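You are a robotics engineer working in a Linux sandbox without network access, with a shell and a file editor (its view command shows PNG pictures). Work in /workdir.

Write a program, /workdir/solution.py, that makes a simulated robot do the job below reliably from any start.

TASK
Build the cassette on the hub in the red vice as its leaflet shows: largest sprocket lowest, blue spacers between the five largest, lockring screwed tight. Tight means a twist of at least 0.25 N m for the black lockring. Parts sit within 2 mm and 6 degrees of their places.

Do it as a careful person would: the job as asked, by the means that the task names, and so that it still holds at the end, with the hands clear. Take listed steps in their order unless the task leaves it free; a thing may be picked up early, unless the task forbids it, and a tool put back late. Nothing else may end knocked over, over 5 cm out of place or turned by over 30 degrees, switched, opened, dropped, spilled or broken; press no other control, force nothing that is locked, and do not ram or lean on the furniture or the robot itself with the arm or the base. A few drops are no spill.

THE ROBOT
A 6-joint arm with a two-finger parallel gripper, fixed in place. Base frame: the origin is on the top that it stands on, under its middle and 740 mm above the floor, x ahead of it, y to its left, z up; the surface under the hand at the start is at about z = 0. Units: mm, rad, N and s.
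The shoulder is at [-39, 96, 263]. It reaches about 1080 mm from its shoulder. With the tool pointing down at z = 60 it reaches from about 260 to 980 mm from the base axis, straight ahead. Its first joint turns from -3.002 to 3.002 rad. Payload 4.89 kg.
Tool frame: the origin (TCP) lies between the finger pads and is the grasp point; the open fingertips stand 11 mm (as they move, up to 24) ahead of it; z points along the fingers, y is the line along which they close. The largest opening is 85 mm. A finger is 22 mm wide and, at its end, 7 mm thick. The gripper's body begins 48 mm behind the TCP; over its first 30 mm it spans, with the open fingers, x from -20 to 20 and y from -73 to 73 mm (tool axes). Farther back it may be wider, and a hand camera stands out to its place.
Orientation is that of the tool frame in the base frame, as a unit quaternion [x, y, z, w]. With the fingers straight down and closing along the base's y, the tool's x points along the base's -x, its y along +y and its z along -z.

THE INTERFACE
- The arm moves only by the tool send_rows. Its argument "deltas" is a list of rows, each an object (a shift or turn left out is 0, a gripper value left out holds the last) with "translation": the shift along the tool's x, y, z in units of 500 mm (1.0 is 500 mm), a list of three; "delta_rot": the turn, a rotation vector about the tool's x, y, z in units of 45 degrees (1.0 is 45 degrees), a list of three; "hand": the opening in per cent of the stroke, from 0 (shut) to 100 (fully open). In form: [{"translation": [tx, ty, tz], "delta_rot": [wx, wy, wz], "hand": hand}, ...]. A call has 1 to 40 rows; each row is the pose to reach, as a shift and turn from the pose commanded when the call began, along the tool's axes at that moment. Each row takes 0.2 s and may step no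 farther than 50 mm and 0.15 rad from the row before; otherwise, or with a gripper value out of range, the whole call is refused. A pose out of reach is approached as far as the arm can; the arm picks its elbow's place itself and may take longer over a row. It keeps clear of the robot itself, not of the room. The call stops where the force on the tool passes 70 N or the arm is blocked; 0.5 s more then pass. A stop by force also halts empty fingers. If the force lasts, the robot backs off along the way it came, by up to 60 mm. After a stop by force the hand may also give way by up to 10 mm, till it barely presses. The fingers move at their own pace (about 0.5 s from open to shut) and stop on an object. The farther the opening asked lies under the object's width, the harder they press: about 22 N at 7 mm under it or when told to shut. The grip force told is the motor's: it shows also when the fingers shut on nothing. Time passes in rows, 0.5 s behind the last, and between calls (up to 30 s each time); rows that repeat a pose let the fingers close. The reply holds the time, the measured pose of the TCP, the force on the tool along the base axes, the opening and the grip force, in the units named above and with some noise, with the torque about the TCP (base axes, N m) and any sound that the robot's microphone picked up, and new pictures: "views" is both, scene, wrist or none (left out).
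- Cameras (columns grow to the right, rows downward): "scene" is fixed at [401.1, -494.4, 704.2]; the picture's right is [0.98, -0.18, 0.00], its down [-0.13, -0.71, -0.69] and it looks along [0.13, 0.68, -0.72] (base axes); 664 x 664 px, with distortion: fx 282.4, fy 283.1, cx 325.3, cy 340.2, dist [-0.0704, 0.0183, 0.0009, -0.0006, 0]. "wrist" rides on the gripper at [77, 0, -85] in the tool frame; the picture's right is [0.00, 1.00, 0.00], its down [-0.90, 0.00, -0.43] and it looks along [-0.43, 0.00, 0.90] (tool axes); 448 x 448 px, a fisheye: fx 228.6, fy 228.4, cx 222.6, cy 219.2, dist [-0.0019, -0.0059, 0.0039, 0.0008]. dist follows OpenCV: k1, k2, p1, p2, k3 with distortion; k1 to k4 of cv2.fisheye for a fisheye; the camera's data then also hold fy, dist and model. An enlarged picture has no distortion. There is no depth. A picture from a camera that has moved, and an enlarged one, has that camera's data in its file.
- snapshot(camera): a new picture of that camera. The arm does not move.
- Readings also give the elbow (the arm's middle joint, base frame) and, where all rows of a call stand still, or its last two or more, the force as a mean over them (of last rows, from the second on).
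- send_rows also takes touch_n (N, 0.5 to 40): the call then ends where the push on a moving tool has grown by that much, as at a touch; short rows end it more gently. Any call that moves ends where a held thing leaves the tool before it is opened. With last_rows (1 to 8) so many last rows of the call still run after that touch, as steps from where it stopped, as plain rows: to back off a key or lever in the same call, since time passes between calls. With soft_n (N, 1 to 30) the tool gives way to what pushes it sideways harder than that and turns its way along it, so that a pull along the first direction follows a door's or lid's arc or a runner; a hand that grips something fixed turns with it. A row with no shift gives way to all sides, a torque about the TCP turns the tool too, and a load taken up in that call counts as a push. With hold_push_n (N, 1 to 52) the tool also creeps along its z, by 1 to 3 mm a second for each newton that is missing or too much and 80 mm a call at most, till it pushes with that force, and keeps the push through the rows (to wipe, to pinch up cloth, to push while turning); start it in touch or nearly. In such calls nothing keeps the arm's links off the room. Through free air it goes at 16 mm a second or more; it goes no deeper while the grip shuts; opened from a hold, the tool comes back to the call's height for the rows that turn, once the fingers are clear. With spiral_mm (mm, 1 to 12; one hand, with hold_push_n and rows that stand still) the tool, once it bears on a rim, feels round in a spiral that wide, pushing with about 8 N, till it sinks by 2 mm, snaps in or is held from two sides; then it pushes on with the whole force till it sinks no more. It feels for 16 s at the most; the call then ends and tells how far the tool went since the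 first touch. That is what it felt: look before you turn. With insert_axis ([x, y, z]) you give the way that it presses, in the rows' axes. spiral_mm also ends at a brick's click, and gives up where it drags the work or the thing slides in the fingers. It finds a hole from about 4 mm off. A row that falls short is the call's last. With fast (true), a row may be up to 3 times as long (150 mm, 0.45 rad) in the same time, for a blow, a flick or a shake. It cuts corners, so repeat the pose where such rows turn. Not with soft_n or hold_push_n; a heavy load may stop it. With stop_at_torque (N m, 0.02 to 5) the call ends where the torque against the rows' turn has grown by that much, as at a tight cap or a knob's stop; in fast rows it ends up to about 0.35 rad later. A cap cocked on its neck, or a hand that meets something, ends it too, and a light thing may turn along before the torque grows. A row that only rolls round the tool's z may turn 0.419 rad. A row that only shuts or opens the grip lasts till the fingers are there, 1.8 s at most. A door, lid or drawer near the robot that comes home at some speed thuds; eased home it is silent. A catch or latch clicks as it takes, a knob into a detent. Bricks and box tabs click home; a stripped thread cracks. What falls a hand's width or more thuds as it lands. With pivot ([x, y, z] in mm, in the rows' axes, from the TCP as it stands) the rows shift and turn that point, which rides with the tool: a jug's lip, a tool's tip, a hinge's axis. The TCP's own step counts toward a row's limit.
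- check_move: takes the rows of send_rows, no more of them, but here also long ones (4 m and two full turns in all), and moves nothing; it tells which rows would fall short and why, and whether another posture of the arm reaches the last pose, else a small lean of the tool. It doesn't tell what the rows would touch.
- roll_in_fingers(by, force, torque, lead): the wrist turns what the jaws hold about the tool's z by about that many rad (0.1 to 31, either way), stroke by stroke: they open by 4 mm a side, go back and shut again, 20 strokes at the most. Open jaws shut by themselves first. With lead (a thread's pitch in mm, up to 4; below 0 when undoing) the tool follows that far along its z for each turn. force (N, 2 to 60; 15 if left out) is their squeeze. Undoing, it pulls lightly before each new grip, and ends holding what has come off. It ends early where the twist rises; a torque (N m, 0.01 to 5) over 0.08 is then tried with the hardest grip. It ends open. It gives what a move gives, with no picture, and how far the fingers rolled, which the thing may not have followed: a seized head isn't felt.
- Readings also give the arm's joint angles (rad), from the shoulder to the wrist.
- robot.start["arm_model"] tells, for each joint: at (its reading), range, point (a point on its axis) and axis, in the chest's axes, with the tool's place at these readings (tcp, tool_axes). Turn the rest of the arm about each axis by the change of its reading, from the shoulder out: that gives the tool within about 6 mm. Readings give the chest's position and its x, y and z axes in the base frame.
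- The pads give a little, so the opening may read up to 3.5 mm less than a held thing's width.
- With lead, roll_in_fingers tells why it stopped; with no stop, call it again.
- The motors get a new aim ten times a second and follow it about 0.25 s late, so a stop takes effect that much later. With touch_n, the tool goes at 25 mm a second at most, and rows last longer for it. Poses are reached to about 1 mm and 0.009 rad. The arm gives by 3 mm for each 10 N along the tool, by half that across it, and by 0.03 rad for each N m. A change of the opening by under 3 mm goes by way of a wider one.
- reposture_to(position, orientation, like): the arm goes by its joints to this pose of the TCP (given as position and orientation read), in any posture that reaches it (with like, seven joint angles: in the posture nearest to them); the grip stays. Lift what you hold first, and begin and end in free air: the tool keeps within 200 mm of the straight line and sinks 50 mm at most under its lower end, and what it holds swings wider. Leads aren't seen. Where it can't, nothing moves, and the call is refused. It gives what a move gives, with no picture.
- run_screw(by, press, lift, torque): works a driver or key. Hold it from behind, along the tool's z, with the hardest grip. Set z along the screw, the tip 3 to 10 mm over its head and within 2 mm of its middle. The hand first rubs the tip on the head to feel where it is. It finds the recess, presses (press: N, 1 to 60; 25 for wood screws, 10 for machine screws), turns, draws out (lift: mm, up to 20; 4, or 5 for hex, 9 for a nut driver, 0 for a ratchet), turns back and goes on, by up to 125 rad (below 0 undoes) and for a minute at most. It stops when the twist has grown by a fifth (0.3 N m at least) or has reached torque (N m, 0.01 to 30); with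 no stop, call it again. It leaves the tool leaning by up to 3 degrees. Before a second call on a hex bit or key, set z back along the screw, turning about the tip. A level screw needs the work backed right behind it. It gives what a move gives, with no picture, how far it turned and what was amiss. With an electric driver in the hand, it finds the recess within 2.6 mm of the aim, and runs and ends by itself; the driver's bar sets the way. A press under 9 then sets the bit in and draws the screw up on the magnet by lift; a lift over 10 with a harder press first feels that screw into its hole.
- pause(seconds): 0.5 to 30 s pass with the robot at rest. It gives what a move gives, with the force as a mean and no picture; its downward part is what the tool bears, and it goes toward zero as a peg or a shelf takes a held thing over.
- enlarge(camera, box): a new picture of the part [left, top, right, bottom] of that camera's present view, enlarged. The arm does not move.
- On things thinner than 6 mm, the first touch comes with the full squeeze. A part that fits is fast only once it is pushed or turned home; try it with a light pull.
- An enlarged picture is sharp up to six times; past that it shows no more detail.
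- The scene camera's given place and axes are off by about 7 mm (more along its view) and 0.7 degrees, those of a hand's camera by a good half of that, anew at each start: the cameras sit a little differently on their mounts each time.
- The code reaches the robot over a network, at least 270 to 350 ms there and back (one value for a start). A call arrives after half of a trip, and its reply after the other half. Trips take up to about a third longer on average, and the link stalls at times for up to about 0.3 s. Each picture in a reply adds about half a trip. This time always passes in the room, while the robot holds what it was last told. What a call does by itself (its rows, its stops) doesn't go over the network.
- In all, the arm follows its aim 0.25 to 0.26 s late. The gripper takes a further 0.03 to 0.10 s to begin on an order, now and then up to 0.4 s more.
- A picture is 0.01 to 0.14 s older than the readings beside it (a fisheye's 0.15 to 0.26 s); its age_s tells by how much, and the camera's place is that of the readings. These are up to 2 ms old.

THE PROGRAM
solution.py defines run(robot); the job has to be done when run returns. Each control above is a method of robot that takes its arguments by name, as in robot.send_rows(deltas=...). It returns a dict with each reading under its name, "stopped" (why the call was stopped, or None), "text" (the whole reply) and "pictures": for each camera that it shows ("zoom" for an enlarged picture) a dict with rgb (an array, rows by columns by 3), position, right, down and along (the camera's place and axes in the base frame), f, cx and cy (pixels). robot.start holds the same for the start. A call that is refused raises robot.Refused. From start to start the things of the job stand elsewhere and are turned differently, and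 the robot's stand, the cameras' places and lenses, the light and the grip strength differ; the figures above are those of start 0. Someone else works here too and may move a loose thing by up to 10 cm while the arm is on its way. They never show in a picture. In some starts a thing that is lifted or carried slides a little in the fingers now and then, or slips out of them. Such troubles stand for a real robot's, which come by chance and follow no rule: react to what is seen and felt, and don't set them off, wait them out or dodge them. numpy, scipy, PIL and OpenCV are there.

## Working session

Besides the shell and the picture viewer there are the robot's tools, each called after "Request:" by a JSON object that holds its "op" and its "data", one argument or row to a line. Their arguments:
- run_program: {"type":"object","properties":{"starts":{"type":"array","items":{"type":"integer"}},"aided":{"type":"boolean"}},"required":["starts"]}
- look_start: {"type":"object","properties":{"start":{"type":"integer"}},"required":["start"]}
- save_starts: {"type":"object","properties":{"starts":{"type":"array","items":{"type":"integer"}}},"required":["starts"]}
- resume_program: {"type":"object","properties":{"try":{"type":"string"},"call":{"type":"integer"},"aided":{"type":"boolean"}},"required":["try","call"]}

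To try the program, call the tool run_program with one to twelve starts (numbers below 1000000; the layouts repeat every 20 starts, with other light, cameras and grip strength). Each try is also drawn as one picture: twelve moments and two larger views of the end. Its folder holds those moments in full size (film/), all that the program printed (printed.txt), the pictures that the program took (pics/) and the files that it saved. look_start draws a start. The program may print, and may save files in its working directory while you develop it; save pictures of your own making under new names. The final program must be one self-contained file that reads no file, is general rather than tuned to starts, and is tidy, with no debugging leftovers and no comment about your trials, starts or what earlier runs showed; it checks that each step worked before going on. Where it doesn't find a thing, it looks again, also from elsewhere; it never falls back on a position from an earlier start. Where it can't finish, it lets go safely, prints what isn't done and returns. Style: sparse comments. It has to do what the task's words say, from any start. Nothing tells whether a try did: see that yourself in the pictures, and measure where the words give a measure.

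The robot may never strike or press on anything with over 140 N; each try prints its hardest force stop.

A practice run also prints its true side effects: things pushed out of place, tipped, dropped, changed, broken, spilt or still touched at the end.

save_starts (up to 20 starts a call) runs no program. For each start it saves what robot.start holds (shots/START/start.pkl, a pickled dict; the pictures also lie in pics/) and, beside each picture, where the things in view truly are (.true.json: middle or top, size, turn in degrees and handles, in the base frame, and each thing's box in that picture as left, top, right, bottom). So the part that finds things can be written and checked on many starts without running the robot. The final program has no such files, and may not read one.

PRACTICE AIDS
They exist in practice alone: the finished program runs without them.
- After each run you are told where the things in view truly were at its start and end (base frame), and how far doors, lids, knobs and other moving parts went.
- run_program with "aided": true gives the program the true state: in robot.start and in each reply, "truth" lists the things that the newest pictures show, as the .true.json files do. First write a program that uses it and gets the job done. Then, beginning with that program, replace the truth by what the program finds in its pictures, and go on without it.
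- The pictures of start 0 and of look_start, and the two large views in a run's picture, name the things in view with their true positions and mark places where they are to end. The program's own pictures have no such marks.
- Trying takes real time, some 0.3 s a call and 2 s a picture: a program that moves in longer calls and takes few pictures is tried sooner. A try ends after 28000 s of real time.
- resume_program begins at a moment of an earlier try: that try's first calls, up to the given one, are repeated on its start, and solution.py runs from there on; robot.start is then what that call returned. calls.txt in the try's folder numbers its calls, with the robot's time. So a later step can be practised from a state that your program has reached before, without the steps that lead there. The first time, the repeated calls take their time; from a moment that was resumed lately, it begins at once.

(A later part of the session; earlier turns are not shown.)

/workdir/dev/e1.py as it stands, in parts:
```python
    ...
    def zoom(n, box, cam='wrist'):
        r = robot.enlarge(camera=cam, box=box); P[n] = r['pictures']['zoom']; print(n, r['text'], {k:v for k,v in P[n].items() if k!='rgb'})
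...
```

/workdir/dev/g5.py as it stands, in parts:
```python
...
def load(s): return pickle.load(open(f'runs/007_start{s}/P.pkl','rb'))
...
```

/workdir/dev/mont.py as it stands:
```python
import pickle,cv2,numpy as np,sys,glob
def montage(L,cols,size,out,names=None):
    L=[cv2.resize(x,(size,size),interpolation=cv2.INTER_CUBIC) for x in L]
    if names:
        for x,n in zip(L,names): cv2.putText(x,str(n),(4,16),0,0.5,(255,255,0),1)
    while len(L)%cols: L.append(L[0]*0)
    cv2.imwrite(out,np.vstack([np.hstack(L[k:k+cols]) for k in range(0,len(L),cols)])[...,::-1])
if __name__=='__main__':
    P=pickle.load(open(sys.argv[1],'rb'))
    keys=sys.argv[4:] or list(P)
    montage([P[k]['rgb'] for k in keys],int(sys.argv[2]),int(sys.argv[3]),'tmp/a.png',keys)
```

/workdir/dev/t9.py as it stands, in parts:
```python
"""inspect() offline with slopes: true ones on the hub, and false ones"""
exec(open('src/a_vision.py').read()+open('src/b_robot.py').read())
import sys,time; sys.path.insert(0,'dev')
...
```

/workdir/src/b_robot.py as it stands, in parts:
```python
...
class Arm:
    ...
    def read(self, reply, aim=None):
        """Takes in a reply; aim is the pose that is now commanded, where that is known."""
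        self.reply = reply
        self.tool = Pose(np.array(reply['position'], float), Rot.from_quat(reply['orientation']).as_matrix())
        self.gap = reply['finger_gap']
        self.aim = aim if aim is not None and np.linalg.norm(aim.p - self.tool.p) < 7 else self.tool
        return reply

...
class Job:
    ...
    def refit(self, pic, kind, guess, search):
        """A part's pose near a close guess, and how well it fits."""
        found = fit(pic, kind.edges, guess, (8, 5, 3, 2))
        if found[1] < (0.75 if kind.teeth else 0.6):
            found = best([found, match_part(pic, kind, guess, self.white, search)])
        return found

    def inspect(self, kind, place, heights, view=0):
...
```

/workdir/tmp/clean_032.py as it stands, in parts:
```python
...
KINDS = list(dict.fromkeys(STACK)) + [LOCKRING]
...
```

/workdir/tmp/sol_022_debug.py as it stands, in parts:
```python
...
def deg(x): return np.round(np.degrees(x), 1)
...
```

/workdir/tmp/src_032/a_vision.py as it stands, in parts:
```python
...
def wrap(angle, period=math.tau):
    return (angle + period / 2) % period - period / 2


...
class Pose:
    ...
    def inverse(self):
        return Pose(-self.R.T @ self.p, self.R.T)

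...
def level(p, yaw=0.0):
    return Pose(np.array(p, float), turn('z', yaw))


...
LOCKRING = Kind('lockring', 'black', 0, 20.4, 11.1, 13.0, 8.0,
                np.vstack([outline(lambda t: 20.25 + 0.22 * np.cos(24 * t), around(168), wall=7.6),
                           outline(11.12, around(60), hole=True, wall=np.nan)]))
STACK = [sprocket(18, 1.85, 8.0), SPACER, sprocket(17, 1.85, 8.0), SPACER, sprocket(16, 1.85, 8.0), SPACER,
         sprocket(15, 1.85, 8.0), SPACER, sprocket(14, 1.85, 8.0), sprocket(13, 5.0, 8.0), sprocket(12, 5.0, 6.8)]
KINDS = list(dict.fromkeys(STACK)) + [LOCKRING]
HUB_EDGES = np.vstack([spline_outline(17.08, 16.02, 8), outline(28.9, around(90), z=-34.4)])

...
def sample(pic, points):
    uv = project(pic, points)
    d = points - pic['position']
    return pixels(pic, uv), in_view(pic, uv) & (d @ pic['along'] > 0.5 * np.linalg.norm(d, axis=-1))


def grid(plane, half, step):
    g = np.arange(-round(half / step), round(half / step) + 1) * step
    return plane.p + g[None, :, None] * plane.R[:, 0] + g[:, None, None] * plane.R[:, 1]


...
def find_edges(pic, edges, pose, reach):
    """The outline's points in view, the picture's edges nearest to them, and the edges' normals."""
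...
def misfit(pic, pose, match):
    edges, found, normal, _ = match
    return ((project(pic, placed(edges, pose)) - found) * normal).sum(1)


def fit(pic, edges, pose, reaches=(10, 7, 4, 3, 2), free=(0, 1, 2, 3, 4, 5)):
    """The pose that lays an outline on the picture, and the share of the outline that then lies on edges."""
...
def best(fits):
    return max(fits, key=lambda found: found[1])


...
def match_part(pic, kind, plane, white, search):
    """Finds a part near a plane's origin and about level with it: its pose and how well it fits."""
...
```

Request:
{"op": "run_program", "data": {
  "starts": [1012,1013,1014,1015,1016,1017,1018,1019,2000,2003,2006,2010]
}}

```text
start 1012: the program ran to its end; ended at 735 s after 324 calls; force stops 0; side effects: none; picture: runs/032_start1012/film.png
truly, at the start (base frame, mm): eighteen-tooth sprocket middle [282.0, 416.0, 15.0], turned 56.0 degrees; sprocket spacer middle [400.0, 680.0, 15.0], turned 32.0 degrees; seventeen-tooth sprocket middle [195.0, 475.0, 15.0], turned 56.0 degrees; sprocket spacer middle [549.0, 603.0, 15.0], turned 32.0 degrees; sixteen-tooth sprocket middle [109.0, 533.0, 15.0], turned 56.0 degrees; sprocket spacer middle [509.0, 666.0, 15.0], turned 32.0 degrees; fifteen-tooth sprocket middle [338.0, 499.0, 15.0], turned 56.0 degrees; sprocket spacer middle [469.0, 730.0, 15.0], turned 32.0 degrees; fourteen-tooth sprocket middle [251.0, 558.0, 15.0], turned 56.0 degrees; thirteen-tooth sprocket middle [165.0, 615.0, 16.0], turned 56.0 degrees; twelve-tooth sprocket middle [472.0, 566.0, 16.0], turned 32.0 degrees; black lockring middle [352.0, 751.0, 7.0], turned 70.0 degrees
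truly, at the end (base frame, mm): eighteen-tooth sprocket middle [276.0, 642.0, 119.0], turned 45.0 degrees; seventeen-tooth sprocket middle [277.0, 642.0, 124.0], turned 44.0 degrees; sixteen-tooth sprocket middle [277.0, 642.0, 129.0], turned 44.0 degrees; fifteen-tooth sprocket middle [277.0, 642.0, 134.0], turned 43.0 degrees; fourteen-tooth sprocket middle [277.0, 642.0, 139.0], turned 45.0 degrees; thirteen-tooth sprocket middle [277.0, 641.0, 142.0], turned 45.0 degrees; twelve-tooth sprocket middle [277.0, 641.0, 147.0], turned 45.0 degrees; black lockring middle [277.0, 642.0, 150.0], turned -43.0 degrees; sprocket rest middle [227.0, 517.0, 7.0], turned 56.0 degrees; spacer rest middle [473.0, 643.0, 7.0], turned 32.0 degrees; leaflet middle [61.0, 829.0, 133.0], turned 43.0 degrees; valve core box middle [574.0, 819.0, 12.0], turned 40.0 degrees; gear ring middle [15.0, 380.0, 15.0], turned 45.0 degrees; ball ring middle [-49.0, 444.0, 8.0], turned 45.0 degrees; planet cage middle [79.0, 316.0, 14.0], turned 45.0 degrees; puncture kit middle [648.0, 751.0, 11.0], turned 131.0 degrees
Trying the spacer again: it slipped out.
Trying the 14-tooth sprocket again: the fingers did not get hold of it.
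Trying the 14-tooth sprocket again: the fingers did not get hold of it.
The cassette is built and its lockring is tight.

start 1013: the program ran to its end; ended at 575 s after 269 calls; force stops 0; side effects: none; picture: runs/032_start1013/film.png
truly, at the start (base frame, mm): eighteen-tooth sprocket middle [438.0, 63.0, 15.0], turned 15.0 degrees; sprocket spacer middle [809.0, 254.0, 15.0], turned -29.0 degrees; seventeen-tooth sprocket middle [411.0, 164.0, 15.0], turned 15.0 degrees; sprocket spacer middle [814.0, 86.0, 15.0], turned -29.0 degrees; sixteen-tooth sprocket middle [384.0, 264.0, 15.0], turned 15.0 degrees; sprocket spacer middle [850.0, 152.0, 15.0], turned -29.0 degrees; fifteen-tooth sprocket middle [535.0, 89.0, 15.0], turned 15.0 degrees; fourteen-tooth sprocket middle [507.0, 191.0, 15.0], turned 15.0 degrees; thirteen-tooth sprocket middle [480.0, 290.0, 16.0], turned 15.0 degrees; twelve-tooth sprocket middle [744.0, 136.0, 16.0], turned -29.0 degrees; black lockring middle [876.0, 340.0, 7.0], turned 10.0 degrees; sprocket rest middle [459.0, 177.0, 7.0], turned 15.0 degrees
truly, at the end (base frame, mm): eighteen-tooth sprocket middle [649.0, 258.0, 119.0], turned 1.0 degrees; seventeen-tooth sprocket middle [649.0, 258.0, 124.0], turned -42.0 degrees; sixteen-tooth sprocket middle [650.0, 258.0, 129.0], turned 0.0 degrees; fifteen-tooth sprocket middle [650.0, 258.0, 134.0], turned 0.0 degrees; fourteen-tooth sprocket middle [649.0, 258.0, 139.0], turned 0.0 degrees; thirteen-tooth sprocket middle [649.0, 258.0, 142.0], turned 0.0 degrees; twelve-tooth sprocket middle [649.0, 259.0, 147.0], turned 1.0 degrees; black lockring middle [649.0, 258.0, 150.0], turned -97.0 degrees; spacer rest middle [813.0, 173.0, 7.0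], turned -29.0 degrees; sprocket rest middle [459.0, 177.0, 7.0], turned 15.0 degrees; leaflet middle [566.0, 536.0, 133.0], turned -1.0 degrees; valve core box middle [984.0, 173.0, 12.0], turned -5.0 degrees; gear ring middle [279.0, 258.0, 15.0], turned 0.0 degrees; ball ring middle [279.0, 348.0, 8.0], turned 0.0 degrees; planet cage middle [279.0, 168.0, 14.0], turned 0.0 degrees; puncture kit middle [989.0, 73.0, 11.0], turned 86.0 degrees
The cassette is built and its lockring is tight.

start 1014: the program ran to its end; ended at 597 s after 277 calls; force stops 0; side effects: none; picture: runs/032_start1014/film.png
truly, at the start (base frame, mm): eighteen-tooth sprocket middle [357.0, 153.0, 15.0], turned -6.0 degrees; sprocket spacer middle [707.0, 296.0, 16.0], turned -21.0 degrees; seventeen-tooth sprocket middle [367.0, 258.0, 15.0], turned -6.0 degrees; sprocket spacer middle [736.0, 130.0, 16.0], turned -21.0 degrees; sixteen-tooth sprocket middle [377.0, 360.0, 15.0], turned -6.0 degrees; sprocket spacer middle [762.0, 200.0, 16.0], turned -21.0 degrees; fifteen-tooth sprocket middle [456.0, 143.0, 15.0], turned -6.0 degrees; sprocket spacer middle [789.0, 270.0, 16.0], turned -21.0 degrees; fourteen-tooth sprocket middle [467.0, 248.0, 15.0], turned -6.0 degrees; thirteen-tooth sprocket middle [477.0, 350.0, 16.0], turned -6.0 degrees; twelve-tooth sprocket middle [660.0, 170.0, 16.0], turned -21.0 degrees; black lockring middle [624.0, 393.0, 7.0], turned -112.0 degrees; leaflet middle [25.0, 542.0, 133.0], turned 0.0 degrees; leaflet middle [617.0, 548.0, 133.0], turned 1.0 degrees
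truly, at the end (base frame, mm): eighteen-tooth sprocket middle [600.0, 257.0, 119.0], turned -1.0 degrees; seventeen-tooth sprocket middle [600.0, 257.0, 124.0], turned 0.0 degrees; sixteen-tooth sprocket middle [600.0, 258.0, 129.0], turned -1.0 degrees; fifteen-tooth sprocket middle [600.0, 258.0, 134.0], turned 0.0 degrees; fourteen-tooth sprocket middle [600.0, 258.0, 139.0], turned 0.0 degrees; thirteen-tooth sprocket middle [600.0, 258.0, 142.0], turned 0.0 degrees; twelve-tooth sprocket middle [600.0, 257.0, 147.0], turned 0.0 degrees; black lockring middle [600.0, 258.0, 150.0], turned 0.0 degrees; spacer rest middle [722.0, 215.0, 7.0], turned -21.0 degrees; sprocket rest middle [417.0, 253.0, 7.0], turned -6.0 degrees; leaflet middle [617.0, 548.0, 133.0], turned 1.0 degrees; valve core box middle [935.0, 173.0, 12.0], turned -5.0 degrees; gear ring middle [230.0, 258.0, 15.0], turned 0.0 degrees; ball ring middle [230.0, 348.0, 8.0], turned 0.0 degrees; planet cage middle [230.0, 168.0, 14.0], turned 0.0 degrees; puncture kit middle [940.0, 73.0, 11.0], turned 86.0 degrees
The cassette is built and its lockring is tight.

start 1015: the program ran to its end; ended at 533 s after 264 calls; force stops 0; side effects: none; picture: runs/032_start1015/film.png
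truly, at the start (base frame, mm): eighteen-tooth sprocket middle [396.0, 96.0, 15.0], turned 11.0 degrees; sprocket spacer middle [719.0, 292.0, 16.0], turned -7.0 degrees; seventeen-tooth sprocket middle [375.0, 199.0, 15.0], turned 11.0 degrees; sprocket spacer middle [787.0, 138.0, 16.0], turned -7.0 degrees; sixteen-tooth sprocket middle [354.0, 300.0, 15.0], turned 11.0 degrees; sprocket spacer middle [796.0, 212.0, 16.0], turned -7.0 degrees; fifteen-tooth sprocket middle [494.0, 116.0, 15.0], turned 11.0 degrees; sprocket spacer middle [804.0, 287.0, 16.0], turned -7.0 degrees; fourteen-tooth sprocket middle [473.0, 219.0, 15.0], turned 11.0 degrees; thirteen-tooth sprocket middle [452.0, 320.0, 16.0], turned 11.0 degrees; twelve-tooth sprocket middle [704.0, 158.0, 16.0], turned -7.0 degrees; black lockring middle [679.0, 380.0, 7.0], turned 9.0 degrees
truly, at the end (base frame, mm): eighteen-tooth sprocket middle [600.0, 258.0, 119.0], turned -1.0 degrees; seventeen-tooth sprocket middle [600.0, 258.0, 124.0], turned 0.0 degrees; sixteen-tooth sprocket middle [600.0, 258.0, 129.0], turned 0.0 degrees; fifteen-tooth sprocket middle [600.0, 257.0, 134.0], turned 0.0 degrees; fourteen-tooth sprocket middle [600.0, 258.0, 139.0], turned 0.0 degrees; thirteen-tooth sprocket middle [600.0, 258.0, 142.0], turned 0.0 degrees; twelve-tooth sprocket middle [600.0, 257.0, 147.0], turned 0.0 degrees; black lockring middle [600.0, 258.0, 150.0], turned -149.0 degrees; spacer rest middle [753.0, 217.0, 7.0], turned -7.0 degrees; sprocket rest middle [424.0, 209.0, 7.0], turned 11.0 degrees; leaflet middle [556.0, 541.0, 133.0], turned 0.0 degrees; valve core box middle [935.0, 173.0, 12.0], turned -5.0 degrees; gear ring middle [230.0, 258.0, 15.0], turned 0.0 degrees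; ball ring middle [230.0, 348.0, 8.0], turned 0.0 degrees; planet cage middle [230.0, 168.0, 14.0], turned 0.0 degrees; puncture kit middle [940.0, 73.0, 11.0], turned 86.0 degrees
The cassette is built and its lockring is tight.

start 1016: the program ran to its end; ended at 603 s after 273 calls; force stops 0; side effects: none; picture: runs/032_start1016/film.png
truly, at the start (base frame, mm): eighteen-tooth sprocket middle [281.0, 399.0, 15.0], turned 64.0 degrees; sprocket spacer middle [351.0, 703.0, 15.0], turned 52.0 degrees; seventeen-tooth sprocket middle [186.0, 445.0, 15.0], turned 64.0 degrees; sprocket spacer middle [518.0, 681.0, 15.0], turned 52.0 degrees; sixteen-tooth sprocket middle [94.0, 490.0, 15.0], turned 64.0 degrees; sprocket spacer middle [458.0, 727.0, 15.0], turned 52.0 degrees; fifteen-tooth sprocket middle [325.0, 489.0, 15.0], turned 64.0 degrees; sprocket spacer middle [399.0, 773.0, 15.0], turned 52.0 degrees; fourteen-tooth sprocket middle [230.0, 535.0, 15.0], turned 64.0 degrees; thirteen-tooth sprocket middle [137.0, 580.0, 16.0], turned 64.0 degrees; twelve-tooth sprocket middle [457.0, 620.0, 16.0], turned 52.0 degrees; black lockring middle [276.0, 778.0, 7.0], turned 63.0 degrees
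truly, at the end (base frame, mm): eighteen-tooth sprocket middle [277.0, 642.0, 119.0], turned 45.0 degrees; seventeen-tooth sprocket middle [276.0, 642.0, 124.0], turned 45.0 degrees; sixteen-tooth sprocket middle [277.0, 642.0, 129.0], turned 45.0 degrees; fifteen-tooth sprocket middle [277.0, 642.0, 134.0], turned 45.0 degrees; fourteen-tooth sprocket middle [277.0, 642.0, 139.0], turned 46.0 degrees; thirteen-tooth sprocket middle [276.0, 642.0, 142.0], turned 45.0 degrees; twelve-tooth sprocket middle [277.0, 641.0, 147.0], turned 44.0 degrees; black lockring middle [277.0, 642.0, 150.0], turned -40.0 degrees; spacer rest middle [433.0, 698.0, 7.0], turned 55.0 degrees; sprocket rest middle [208.0, 490.0, 7.0], turned 64.0 degrees; leaflet middle [105.0, 878.0, 133.0], turned 46.0 degrees; valve core box middle [574.0, 819.0, 12.0], turned 40.0 degrees; gear ring middle [15.0, 380.0, 15.0], turned 45.0 degrees; planet cage middle [79.0, 316.0, 14.0], turned 45.0 degrees; ball ring middle [-49.0, 444.0, 8.0], turned 45.0 degrees; puncture kit middle [648.0, 751.0, 11.0], turned 131.0 degrees
The cassette is built and its lockring is tight.

start 1017: the program ran to its end; ended at 567 s after 268 calls; force stops 0; side effects: none; picture: runs/032_start1017/film.png
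truly, at the start (base frame, mm): eighteen-tooth sprocket middle [392.0, 110.0, 15.0], turned 10.0 degrees; sprocket spacer middle [736.0, 226.0, 16.0], turned -19.0 degrees; seventeen-tooth sprocket middle [373.0, 213.0, 15.0], turned 10.0 degrees; sprocket spacer middle [769.0, 61.0, 16.0], turned -19.0 degrees; sixteen-tooth sprocket middle [354.0, 314.0, 15.0], turned 10.0 degrees; sprocket spacer middle [793.0, 132.0, 16.0], turned -19.0 degrees; fifteen-tooth sprocket middle [490.0, 128.0, 15.0], turned 10.0 degrees; sprocket spacer middle [818.0, 203.0, 16.0], turned -19.0 degrees; fourteen-tooth sprocket middle [471.0, 231.0, 15.0], turned 10.0 degrees; thirteen-tooth sprocket middle [453.0, 332.0, 16.0], turned 10.0 degrees; twelve-tooth sprocket middle [692.0, 98.0, 16.0], turned -19.0 degrees; black lockring middle [809.0, 368.0, 7.0], turned -30.0 degrees; leaflet middle [516.0, 543.0, 133.0], turned -1.0 degrees; sprocket rest middle [422.0, 222.0, 7.0], turned 10.0 degrees; gear ring middle [229.0, 258.0, 15.0], turned 0.0 degrees; ball ring middle [229.0, 348.0, 8.0], turned 0.0 degrees
truly, at the end (base frame, mm): eighteen-tooth sprocket middle [598.0, 258.0, 119.0], turned 0.0 degrees; seventeen-tooth sprocket middle [599.0, 258.0, 124.0], turned 1.0 degrees; sixteen-tooth sprocket middle [599.0, 258.0, 129.0], turned 0.0 degrees; fifteen-tooth sprocket middle [599.0, 258.0, 134.0], turned 0.0 degrees; fourteen-tooth sprocket middle [599.0, 258.0, 139.0], turned 0.0 degrees; thirteen-tooth sprocket middle [599.0, 258.0, 142.0], turned 0.0 degrees; twelve-tooth sprocket middle [599.0, 258.0, 147.0], turned -1.0 degrees; black lockring middle [599.0, 258.0, 150.0], turned -141.0 degrees; sprocket rest middle [422.0, 222.0, 7.0], turned 10.0 degrees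; spacer rest middle [753.0, 146.0, 7.0], turned -19.0 degrees; leaflet middle [516.0, 543.0, 133.0], turned -1.0 degrees; valve core box middle [934.0, 173.0, 12.0], turned -5.0 degrees; gear ring middle [229.0, 258.0, 15.0], turned 0.0 degrees; ball ring middle [229.0, 348.0, 8.0], turned 0.0 degrees; planet cage middle [229.0, 168.0, 14.0], turned 0.0 degrees; puncture kit middle [939.0, 73.0, 11.0], turned 86.0 degrees
The cassette is built and its lockring is tight.

start 1018: the program ran to its end; ended at 621 s after 276 calls; force stops 0; side effects: none; picture: runs/032_start1018/film.png
truly, at the start (base frame, mm): eighteen-tooth sprocket middle [371.0, 122.0, 15.0], turned 15.0 degrees; sprocket spacer middle [650.0, 197.0, 15.0], turned -8.0 degrees; seventeen-tooth sprocket middle [344.0, 223.0, 15.0], turned 15.0 degrees; sprocket spacer middle [715.0, 42.0, 15.0], turned -8.0 degrees; sixteen-tooth sprocket middle [318.0, 323.0, 15.0], turned 15.0 degrees; sprocket spacer middle [725.0, 116.0, 15.0], turned -8.0 degrees; fifteen-tooth sprocket middle [467.0, 147.0, 15.0], turned 15.0 degrees; sprocket spacer middle [735.0, 191.0, 15.0], turned -8.0 degrees; fourteen-tooth sprocket middle [441.0, 249.0, 15.0], turned 15.0 degrees; thirteen-tooth sprocket middle [414.0, 348.0, 16.0], turned 15.0 degrees; twelve-tooth sprocket middle [632.0, 63.0, 16.0], turned -8.0 degrees; black lockring middle [692.0, 307.0, 7.0], turned -32.0 degrees; sprocket rest middle [392.0, 236.0, 7.0], turned 15.0 degrees
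truly, at the end (base frame, mm): eighteen-tooth sprocket middle [550.0, 258.0, 119.0], turned -1.0 degrees; seventeen-tooth sprocket middle [550.0, 258.0, 124.0], turned -2.0 degrees; sixteen-tooth sprocket middle [550.0, 258.0, 129.0], turned 0.0 degrees; fifteen-tooth sprocket middle [550.0, 258.0, 134.0], turned 0.0 degrees; fourteen-tooth sprocket middle [550.0, 258.0, 139.0], turned -1.0 degrees; thirteen-tooth sprocket middle [550.0, 258.0, 142.0], turned 0.0 degrees; twelve-tooth sprocket middle [550.0, 258.0, 147.0], turned -1.0 degrees; black lockring middle [550.0, 258.0, 150.0], turned -143.0 degrees; sprocket rest middle [392.0, 236.0, 7.0], turned 15.0 degrees; spacer rest middle [683.0, 122.0, 7.0], turned -8.0 degrees; leaflet middle [550.0, 526.0, 133.0], turned -1.0 degrees; valve core box middle [885.0, 173.0, 12.0], turned -5.0 degrees; gear ring middle [180.0, 258.0, 15.0], turned 0.0 degrees; ball ring middle [180.0, 348.0, 8.0], turned 0.0 degrees; planet cage middle [180.0, 168.0, 14.0], turned 0.0 degrees; puncture kit middle [890.0, 73.0, 11.0], turned 86.0 degrees
The cassette is built and its lockring is tight.

start 1019: the program ran to its end; ended at 633 s after 280 calls; force stops 0; side effects: none; picture: runs/032_start1019/film.png
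truly, at the start (base frame, mm): eighteen-tooth sprocket middle [178.0, 416.0, 15.0], turned 31.0 degrees; sprocket spacer middle [382.0, 666.0, 15.0], turned 65.0 degrees; seventeen-tooth sprocket middle [123.0, 505.0, 15.0], turned 31.0 degrees; sprocket spacer middle [550.0, 680.0, 15.0], turned 65.0 degrees; sixteen-tooth sprocket middle [70.0, 593.0, 15.0], turned 31.0 degrees; sprocket spacer middle [482.0, 713.0, 15.0], turned 65.0 degrees; fifteen-tooth sprocket middle [263.0, 468.0, 15.0], turned 31.0 degrees; sprocket spacer middle [414.0, 745.0, 15.0], turned 65.0 degrees; fourteen-tooth sprocket middle [209.0, 557.0, 15.0], turned 31.0 degrees; thirteen-tooth sprocket middle [155.0, 645.0, 16.0], turned 31.0 degrees; twelve-tooth sprocket middle [504.0, 608.0, 16.0], turned 65.0 degrees; black lockring middle [310.0, 871.0, 7.0], turned 57.0 degrees; spacer rest middle [464.0, 674.0, 7.0], turned 65.0 degrees; sprocket rest middle [166.0, 531.0, 7.0], turned 31.0 degrees
truly, at the end (base frame, mm): eighteen-tooth sprocket middle [276.0, 642.0, 119.0], turned 45.0 degrees; seventeen-tooth sprocket middle [277.0, 642.0, 124.0], turned 45.0 degrees; sixteen-tooth sprocket middle [277.0, 642.0, 129.0], turned 45.0 degrees; fifteen-tooth sprocket middle [276.0, 642.0, 134.0], turned 45.0 degrees; fourteen-tooth sprocket middle [277.0, 642.0, 139.0], turned 47.0 degrees; thirteen-tooth sprocket middle [276.0, 642.0, 142.0], turned 43.0 degrees; twelve-tooth sprocket middle [277.0, 642.0, 147.0], turned 44.0 degrees; black lockring middle [277.0, 642.0, 150.0], turned -66.0 degrees; sprocket rest middle [166.0, 531.0, 7.0], turned 31.0 degrees; spacer rest middle [464.0, 674.0, 7.0], turned 65.0 degrees; leaflet middle [117.0, 883.0, 133.0], turned 45.0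 degrees; valve core box middle [574.0, 819.0, 12.0], turned 40.0 degrees; gear ring middle [15.0, 380.0, 15.0], turned 45.0 degrees; ball ring middle [-49.0, 444.0, 8.0], turned 45.0 degrees; planet cage middle [79.0, 316.0, 14.0], turned 45.0 degrees; puncture kit middle [648.0, 751.0, 11.0], turned 131.0 degrees
The cassette is built and its lockring is tight.

start 2000: the program ran to its end; ended at 580 s after 266 calls; force stops 0; side effects: none; picture: runs/032_start2000/film.png
truly, at the start (base frame, mm): eighteen-tooth sprocket middle [395.0, 68.0, 15.0], turned -13.0 degrees; sprocket spacer middle [788.0, 269.0, 15.0], turned -3.0 degrees; seventeen-tooth sprocket middle [419.0, 170.0, 15.0], turned -13.0 degrees; sprocket spacer middle [865.0, 119.0, 15.0], turned -3.0 degrees; sixteen-tooth sprocket middle [443.0, 271.0, 15.0], turned -13.0 degrees; sprocket spacer middle [869.0, 194.0, 15.0], turned -3.0 degrees; fifteen-tooth sprocket middle [492.0, 45.0, 15.0], turned -13.0 degrees; sprocket spacer middle [873.0, 269.0, 15.0], turned -3.0 degrees; fourteen-tooth sprocket middle [517.0, 147.0, 15.0], turned -13.0 degrees; thirteen-tooth sprocket middle [540.0, 248.0, 16.0], turned -13.0 degrees; twelve-tooth sprocket middle [781.0, 134.0, 16.0], turned -3.0 degrees; black lockring middle [754.0, 386.0, 7.0], turned 18.0 degrees; sprocket rest middle [468.0, 159.0, 7.0], turned -13.0 degrees; gear ring middle [279.0, 258.0, 15.0], turned 0.0 degrees; leaflet middle [550.0, 533.0, 133.0], turned 1.0 degrees; ball ring middle [279.0, 348.0, 8.0], turned 0.0 degrees
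truly, at the end (base frame, mm): eighteen-tooth sprocket middle [649.0, 259.0, 119.0], turned 0.0 degrees; seventeen-tooth sprocket middle [649.0, 258.0, 124.0], turned 0.0 degrees; sixteen-tooth sprocket middle [649.0, 258.0, 129.0], turned 0.0 degrees; fifteen-tooth sprocket middle [649.0, 259.0, 134.0], turned 0.0 degrees; fourteen-tooth sprocket middle [649.0, 258.0, 139.0], turned 0.0 degrees; thirteen-tooth sprocket middle [649.0, 258.0, 142.0], turned 0.0 degrees; twelve-tooth sprocket middle [649.0, 258.0, 147.0], turned -1.0 degrees; black lockring middle [649.0, 258.0, 150.0], turned -131.0 degrees; spacer rest middle [826.0, 197.0, 7.0], turned -3.0 degrees; sprocket rest middle [468.0, 159.0, 7.0], turned -13.0 degrees; leaflet middle [550.0, 533.0, 133.0], turned 1.0 degrees; valve core box middle [984.0, 173.0, 12.0], turned -5.0 degrees; gear ring middle [279.0, 258.0, 15.0], turned 0.0 degrees; ball ring middle [279.0, 348.0, 8.0], turned 0.0 degrees; planet cage middle [279.0, 168.0, 14.0], turned 0.0 degrees; puncture kit middle [989.0, 73.0, 11.0], turned 86.0 degrees
The cassette is built and its lockring is tight.

start 2003: the program ran to its end; ended at 567 s after 271 calls; force stops 0; side effects: none; picture: runs/032_start2003/film.png
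truly, at the start (base frame, mm): eighteen-tooth sprocket middle [378.0, 107.0, 15.0], turned -1.0 degrees; seventeen-tooth sprocket middle [380.0, 212.0, 15.0], turned -1.0 degrees; sixteen-tooth sprocket middle [381.0, 315.0, 15.0], turned -1.0 degrees; fifteen-tooth sprocket middle [478.0, 106.0, 15.0], turned -1.0 degrees; sprocket spacer middle [824.0, 338.0, 16.0], turned 8.0 degrees; fourteen-tooth sprocket middle [480.0, 211.0, 15.0], turned -1.0 degrees; thirteen-tooth sprocket middle [481.0, 314.0, 16.0], turned -1.0 degrees; twelve-tooth sprocket middle [760.0, 187.0, 16.0], turned 8.0 degrees; black lockring middle [658.0, 393.0, 7.0], turned 27.0 degrees; leaflet middle [470.0, 570.0, 133.0], turned 0.0 degrees; ball ring middle [229.0, 398.0, 8.0], turned 0.0 degrees
truly, at the end (base frame, mm): eighteen-tooth sprocket middle [599.0, 308.0, 119.0], turned -1.0 degrees; seventeen-tooth sprocket middle [599.0, 308.0, 124.0], turned 0.0 degrees; sixteen-tooth sprocket middle [599.0, 308.0, 129.0], turned 0.0 degrees; fifteen-tooth sprocket middle [599.0, 308.0, 134.0], turned 0.0 degrees; fourteen-tooth sprocket middle [599.0, 308.0, 139.0], turned 0.0 degrees; thirteen-tooth sprocket middle [599.0, 308.0, 142.0], turned 0.0 degrees; twelve-tooth sprocket middle [599.0, 308.0, 147.0], turned 0.0 degrees; black lockring middle [599.0, 308.0, 150.0], turned 165.0 degrees; sprocket rest middle [430.0, 211.0, 7.0], turned -1.0 degrees; spacer rest middle [793.0, 258.0, 7.0], turned 8.0 degrees; leaflet middle [470.0, 570.0, 133.0], turned 0.0 degrees; valve core box middle [934.0, 223.0, 12.0], turned -5.0 degrees; gear ring middle [229.0, 308.0, 15.0], turned 0.0 degrees; ball ring middle [229.0, 398.0, 8.0], turned 0.0 degrees; planet cage middle [229.0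, 218.0, 14.0], turned 0.0 degrees; puncture kit middle [939.0, 123.0, 11.0], turned 86.0 degrees
The cassette is built and its lockring is tight.

start 2006: the program ran to its end; ended at 659 s after 297 calls; force stops 0; side effects: none; picture: runs/032_start2006/film.png
truly, at the start (base frame, mm): eighteen-tooth sprocket middle [471.0, 92.0, 15.0], turned 13.0 degrees; sprocket spacer middle [674.0, 181.0, 15.0], turned 17.0 degrees; seventeen-tooth sprocket middle [448.0, 194.0, 15.0], turned 13.0 degrees; sprocket spacer middle [798.0, 68.0, 15.0], turned 17.0 degrees; sixteen-tooth sprocket middle [426.0, 295.0, 15.0], turned 13.0 degrees; sprocket spacer middle [775.0, 139.0, 15.0], turned 17.0 degrees; fifteen-tooth sprocket middle [568.0, 113.0, 15.0], turned 13.0 degrees; sprocket spacer middle [753.0, 211.0, 15.0], turned 17.0 degrees; fourteen-tooth sprocket middle [546.0, 216.0, 15.0], turned 13.0 degrees; thirteen-tooth sprocket middle [523.0, 316.0, 16.0], turned 13.0 degrees; twelve-tooth sprocket middle [714.0, 52.0, 16.0], turned 17.0 degrees; black lockring middle [790.0, 313.0, 7.0], turned -19.0 degrees
truly, at the end (base frame, mm): eighteen-tooth sprocket middle [649.0, 259.0, 119.0], turned 0.0 degrees; seventeen-tooth sprocket middle [649.0, 258.0, 124.0], turned 0.0 degrees; sixteen-tooth sprocket middle [649.0, 258.0, 129.0], turned 0.0 degrees; fifteen-tooth sprocket middle [650.0, 258.0, 134.0], turned 1.0 degrees; fourteen-tooth sprocket middle [649.0, 258.0, 139.0], turned 2.0 degrees; thirteen-tooth sprocket middle [649.0, 258.0, 142.0], turned 1.0 degrees; twelve-tooth sprocket middle [649.0, 258.0, 147.0], turned 0.0 degrees; black lockring middle [649.0, 258.0, 150.0], turned -146.0 degrees; spacer rest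 middle [735.0, 127.0, 7.0], turned 17.0 degrees; sprocket rest middle [497.0, 205.0, 7.0], turned 13.0 degrees; leaflet middle [633.0, 522.0, 133.0], turned 2.0 degrees; valve core box middle [984.0, 173.0, 12.0], turned -5.0 degrees; gear ring middle [279.0, 258.0, 15.0], turned 0.0 degrees; ball ring middle [279.0, 348.0, 8.0], turned 0.0 degrees; planet cage middle [279.0, 168.0, 14.0], turned 0.0 degrees; puncture kit middle [989.0, 73.0, 11.0], turned 86.0 degrees
Trying the lockring again: the fingers did not get hold of it.
The cassette is built and its lockring is tight.

start 2010: the program ran to its end; ended at 715 s after 282 calls; force stops 0; side effects: none; picture: runs/032_start2010/film.png
truly, at the start (base frame, mm): eighteen-tooth sprocket middle [392.0, 112.0, 15.0], turned -16.0 degrees; sprocket spacer middle [789.0, 275.0, 15.0], turned 9.0 degrees; seventeen-tooth sprocket middle [421.0, 213.0, 15.0], turned -16.0 degrees; sprocket spacer middle [896.0, 146.0, 15.0], turned 9.0 degrees; sixteen-tooth sprocket middle [449.0, 312.0, 15.0], turned -16.0 degrees; sprocket spacer middle [884.0, 220.0, 15.0], turned 9.0 degrees; fifteen-tooth sprocket middle [488.0, 85.0, 15.0], turned -16.0 degrees; sprocket spacer middle [873.0, 294.0, 15.0], turned 9.0 degrees; fourteen-tooth sprocket middle [517.0, 186.0, 15.0], turned -16.0 degrees; thirteen-tooth sprocket middle [545.0, 285.0, 16.0], turned -16.0 degrees; twelve-tooth sprocket middle [811.0, 142.0, 16.0], turned 9.0 degrees; black lockring middle [772.0, 369.0, 7.0], turned -14.0 degrees; ball ring middle [280.0, 348.0, 8.0], turned 0.0 degrees; gear ring middle [280.0, 258.0, 15.0], turned 0.0 degrees; sliding clutch middle [185.0, 308.0, 4.0], turned 0.0 degrees; large ball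 cage middle [185.0, 383.0, 3.0], turned 0.0 degrees
truly, at the end (base frame, mm): eighteen-tooth sprocket middle [650.0, 258.0, 119.0], turned 0.0 degrees; seventeen-tooth sprocket middle [650.0, 258.0, 124.0], turned 0.0 degrees; sixteen-tooth sprocket middle [650.0, 257.0, 129.0], turned 0.0 degrees; fifteen-tooth sprocket middle [650.0, 258.0, 134.0], turned 1.0 degrees; fourteen-tooth sprocket middle [650.0, 257.0, 139.0], turned 0.0 degrees; thirteen-tooth sprocket middle [650.0, 258.0, 142.0], turned 0.0 degrees; twelve-tooth sprocket middle [650.0, 258.0, 147.0], turned 0.0 degrees; black lockring middle [650.0, 258.0, 150.0], turned -112.0 degrees; sprocket rest middle [467.0, 201.0, 7.0], turned -17.0 degrees; spacer rest middle [843.0, 213.0, 7.0], turned 9.0 degrees; leaflet middle [686.0, 525.0, 133.0], turned 1.0 degrees; valve core box middle [985.0, 173.0, 12.0], turned -5.0 degrees; gear ring middle [280.0, 258.0, 15.0], turned 0.0 degrees; ball ring middle [280.0, 348.0, 8.0], turned 0.0 degrees; planet cage middle [280.0, 168.0, 14.0], turned 0.0 degrees; puncture kit middle [990.0, 73.0, 11.0], turned 86.0 degrees
The cassette is built and its lockring is tight.
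```

```bash
cd /workdir && rm -rf tmp/src_032 && cp -r src tmp/src_032
ls runs/032_start1013/pics | sed -n '1,6p;30,44p' | tr '\n' ' '; ls runs/032_start1013/pics | wc -l; cat runs/032_start1013/pics/$(ls runs/032_start1013/pics | grep json | sed -n 5p) | head -c 600
```

```text
000_scene.json 000_scene.png 000_wrist.json 000_wrist.png 003_zoom.json 003_zoom.png 040_zoom.png 044_zoom.json 044_zoom.png 049_zoom.json 049_zoom.png 057_zoom.json 057_zoom.png 060_zoom.json 060_zoom.png 064_zoom.json 064_zoom.png 067_zoom.json 067_zoom.png 072_zoom.json 072_zoom.png 156
{"position": [646.1, 260.2, 339.1], "right": [-0.3761, 0.9266, 0.0001], "down": [0.897, 0.3642, -0.2508], "along": [-0.2324, -0.0943, -0.9681], "f": 1320.2, "cx": 221.2, "cy": -132.7, "age_s": 0.206}
```

```bash
cd /workdir && python3 - <<'E'
import sys,cv2; sys.path.insert(0,'dev')
from mont import montage
ks=[31,34,40,44,60,64,67,72,75,78,80,85]
import glob,os
fs=sorted(glob.glob('runs/032_start1013/pics/*zoom.png'))
fs=[f for f in fs if 24<=int(os.path.basename(f)[:3])<=85]
print([os.path.basename(f)[:3] for f in fs])
fs=[f for f in fs if int(os.path.basename(f)[:3])>=57][:6]
montage([cv2.imread(f)[...,::-1].copy() for f in fs],3,400,'tmp/a.png',[os.path.basename(f)[:3] for f in fs])
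E
```

```text
['024', '028', '031', '034', '035', '039', '040', '044', '049', '057', '060', '064', '067', '072', '079', '083']
```

View /workdir/tmp/a.png

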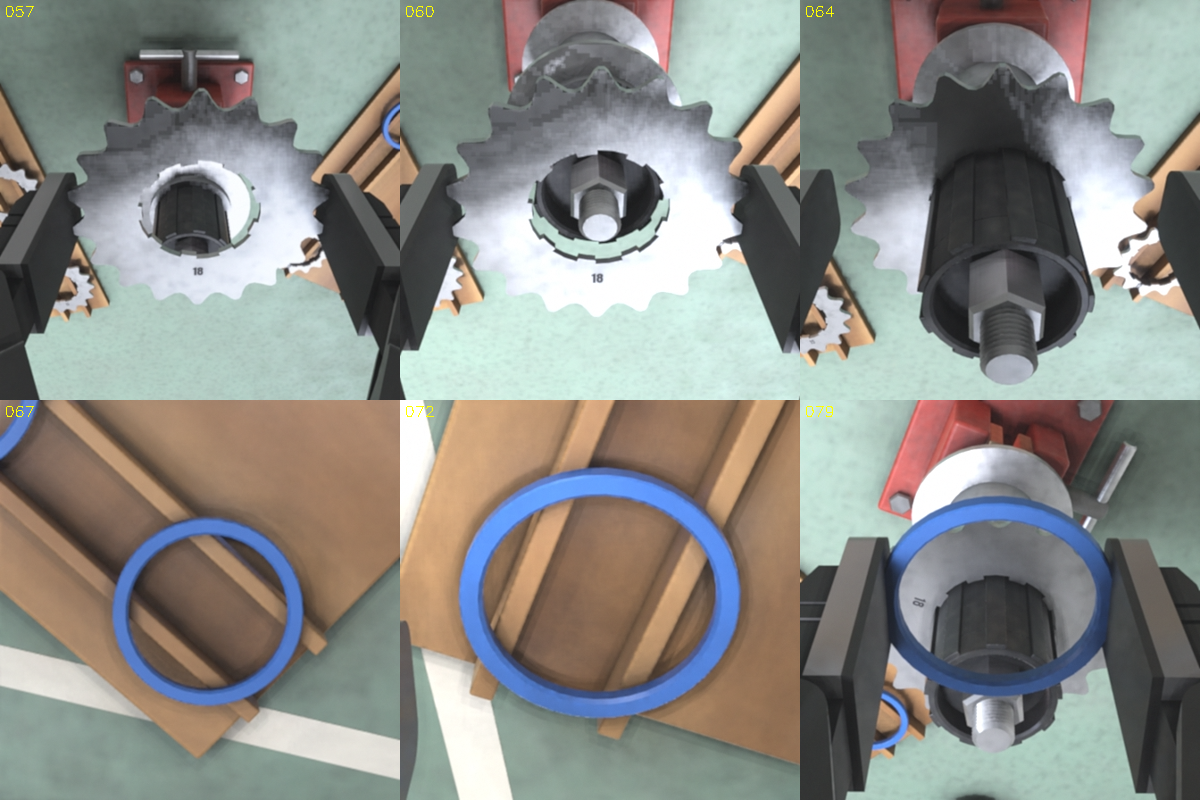

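```bash
cd /workdir && cat > dev/t11.py <<'E'
import sys,cv2,json,glob,os; sys.path.insert(0,'/workdir/dev')
from mont import montage
exec(open('/workdir/src/a_vision.py').read())
fs=[f for f in sorted(glob.glob('/workdir/runs/032_start1013/pics/*zoom.png')) if int(os.path.basename(f)[:3])>=84][:7]
P=[]
for f in fs:
    p={k:np.array(v) if isinstance(v,list) else v for k,v in json.load(open(f[:-3]+'json')).items()}; p['rgb']=cv2.imread(f)[...,::-1].copy(); P.append(p)
montage([p['rgb'] for p in P[1:7]],3,330,'/workdir/tmp/a.png',[os.path.basename(f)[:3] for f in fs[1:7]])
kind=STACK[2]
for f,pic in list(zip(fs,P))[:4]:
    pose,q=match_part(pic,kind,level([411,164,15.5]),np.zeros(2),18)
    print(os.path.basename(f),pose.p.round(1),round(math.degrees(pose.yaw),1),round(q,2))
    if q>.6:
        for k in range(17):
            p=pose*level([0,0,0],k*math.tau/17); bore=kind.edges[17*12:]
            lugs=(np.abs(misfit(pic,p,find_edges(pic,bore,p,3)))<1.2).sum()/len(bore)
            light=np.log(sample(pic,grid(p*level([0,-(17.4+kind.radius-4.9)/2,0]),1.6,.2))[0].mean(-1)+5)
            if lugs>.6: print('   ',round(math.degrees(p.yaw)),round(lugs,2),round(float(light.std()),3))
E
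python3 dev/t11.py
```

```text
088_zoom.png [411.  164.   15.5] 0.0 0.0
090_zoom.png [406.1 166.9  18.6] 15.1 0.92
    15 0.87 0.154
095_zoom.png [407.9 161.4  17.3] 15.0 0.93
    15 0.91 0.171
    57 0.64 0.014
    -27 0.65 0.018
103_zoom.png [411.  164.   15.5] 0.0 0.0
```

View /workdir/tmp/a.png

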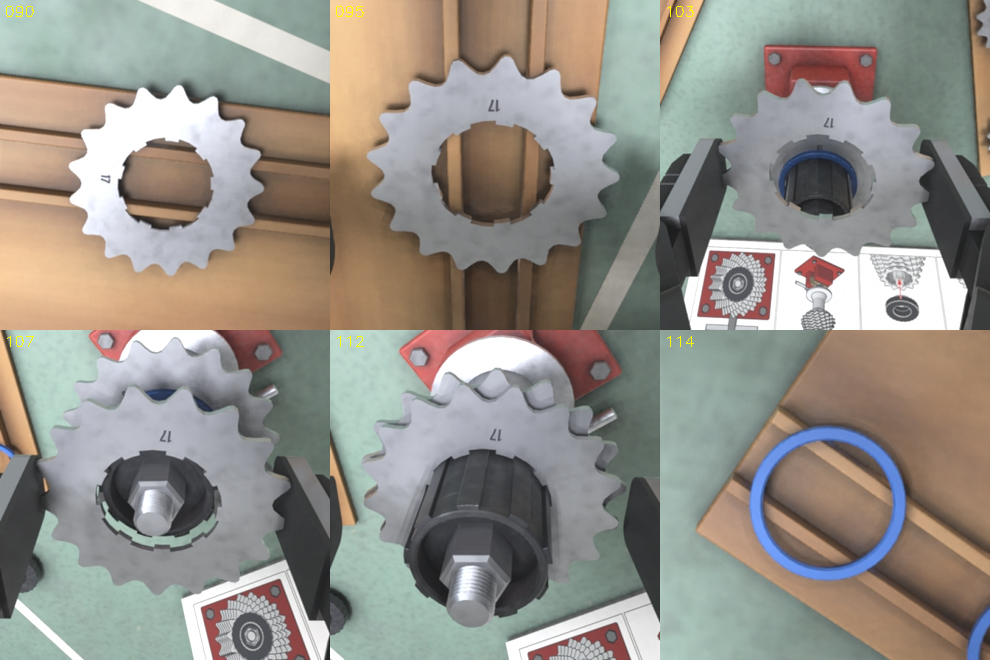

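```bash
cd /workdir && python3 - <<'E'
p='src/b_robot.py'; s=open(p).read()
def rep(a,b):
    global s
    assert s.count(a)==1,(s.count(a),a)
    s=s.replace(a,b)
rep('''        if found[1] < (0.75 if kind.teeth else 0.6):
            found = best([found, match_part(pic, kind, guess, self.white, search)])
        return found
''','''        if found[1] >= (0.75 if kind.teeth else 0.6):
            return found
        pose, quality = match_part(pic, kind, guess, self.white, search)
        if kind.teeth and quality > 0:
            # Lugs are faint against another sprocket, so a turn by whole teeth needs a clearly better fit.
            turned = (pose.inverse() * guess).yaw
            back = level([0, 0, 0], turned - wrap(turned, math.tau / kind.teeth))
            found = best([found, fit(pic, kind.edges, pose * back, (3, 2))])
            quality -= 0.06
        return best([found, (pose, quality)])
''')
open(p,'w').write(s)
p='src/a_vision.py'; s=open(p).read()
rep("KINDS = list(dict.fromkeys(STACK)) + [LOCKRING]\n","KINDS = list(dict.fromkeys(STACK)) + [LOCKRING]  #D\n")
open(p,'w').write(s)
E
cat > dev/t12.py <<'E'
import sys,cv2,json,types
def env(d):
    g={}; exec(open(d+'/a_vision.py').read()+open(d+'/b_robot.py').read(),g); return g
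import numpy as np, math
f='/workdir/runs/032_start1013/pics/103_zoom.png'
pic={k:np.array(v) if isinstance(v,list) else v for k,v in json.load(open(f[:-3]+'json')).items()}; pic['rgb']=cv2.imread(f)[...,::-1].copy()
for d in ('/workdir/tmp/src_032','/workdir/src'):
    g=env(d); kind=g['STACK'][2]; me=types.SimpleNamespace(white=np.zeros(2))
    tool=g['camera_of'](pic)*g['MOUNT'].inverse()
    c=tool.p+tool.R[:,2]*8
    p0,q=g['match_part'](pic,kind,g['level'](c),np.zeros(2),12)
    print('match',p0.p.round(1),round(math.degrees(p0.yaw),1),round(q,2))
    out=[]
    for dx in ((0,0,0),(1,0,0),(0,1.5,0),(-2,1,0),(0,-3,1),(3,2,-1)):
        p,q=g['Job'].refit(me,pic,kind,g['level'](p0.p+dx,0.0),10); out.append((round(math.degrees(p.yaw)),round(q,2)))
    print(out)
E
python3 dev/t12.py
```

```text
match [645.2 206.7 178.6] 37.8 0.67
[(-4, 0.73), (-4, 0.73), (-4, 0.73), (-4, 0.73), (38, 0.67), (38, 0.67)]
match [645.2 206.7 178.6] 37.8 0.67
[(-4, 0.89), (-4, 0.89), (-4, 0.89), (-4, 0.89), (-4, 0.9), (-4, 0.89)]
```

```bash
cd /workdir && python3 - <<'E'
import sys,cv2,glob,os,json; sys.path.insert(0,'dev')
from mont import montage
def ls(r): return sorted(glob.glob(f'runs/{r}/pics/*zoom.png'))
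def row(r,lo,hi):
    for f in ls(r)[lo:hi]:
        j=json.load(open(f[:-3]+'json')); print(os.path.basename(f)[:3],[int(v) for v in j['position']],end='; ')
    print()
row('032_start1012',44,74); row('032_start2006',64,80)
E
```

```text
187 [244, 571, 234]; 189 [294, 435, 289]; 194 [273, 541, 136]; 200 [186, 731, 270]; 204 [222, 696, 247]; 207 [222, 696, 232]; 209 [246, 570, 433]; 210 [246, 570, 433]; 213 [347, 611, 433]; 214 [347, 611, 433]; 216 [462, 606, 290]; 221 [548, 600, 140]; 227 [226, 526, 277]; 230 [247, 573, 254]; 235 [246, 570, 241]; 237 [218, 488, 290]; 241 [257, 462, 121]; 250 [245, 571, 290]; 252 [346, 674, 289]; 255 [250, 714, 289]; 256 [250, 714, 289]; 258 [219, 488, 289]; 263 [298, 491, 137]; 269 [245, 572, 290]; 271 [345, 673, 289]; 274 [250, 715, 288]; 275 [250, 715, 288]; 277 [217, 488, 290]; 281 [265, 463, 121]; 289 [259, 495, 261]; 
265 [688, 126, 143]; 273 [646, 386, 278]; 276 [645, 335, 255]; 280 [645, 334, 249]; 283 [798, 235, 291]; 287 [804, 236, 138]; 294 [797, 235, 291]; 296 [577, 230, 433]; 297 [577, 230, 433]; 300 [677, 187, 433]; 301 [677, 187, 433]; 303 [756, 281, 290]; 307 [669, 342, 139]; 314 [530, 207, 286]; 317 [576, 229, 263]; 321 [574, 231, 258]; 
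```

```bash
cd /workdir && python3 - <<'E'
import sys,cv2; sys.path.insert(0,'dev')
from mont import montage
L=[('032_start1012',k) for k in (194,200,204,237,241,263,281,289)]+[('032_start2006',k) for k in (283,287,294,303)]
montage([cv2.imread(f'runs/{r}/pics/{k:03d}_zoom.png')[...,::-1].copy() for r,k in L],4,300,'tmp/a.png',[f'{r[-4:]}:{k}' for r,k in L])
E
```

```text
(no output)
```

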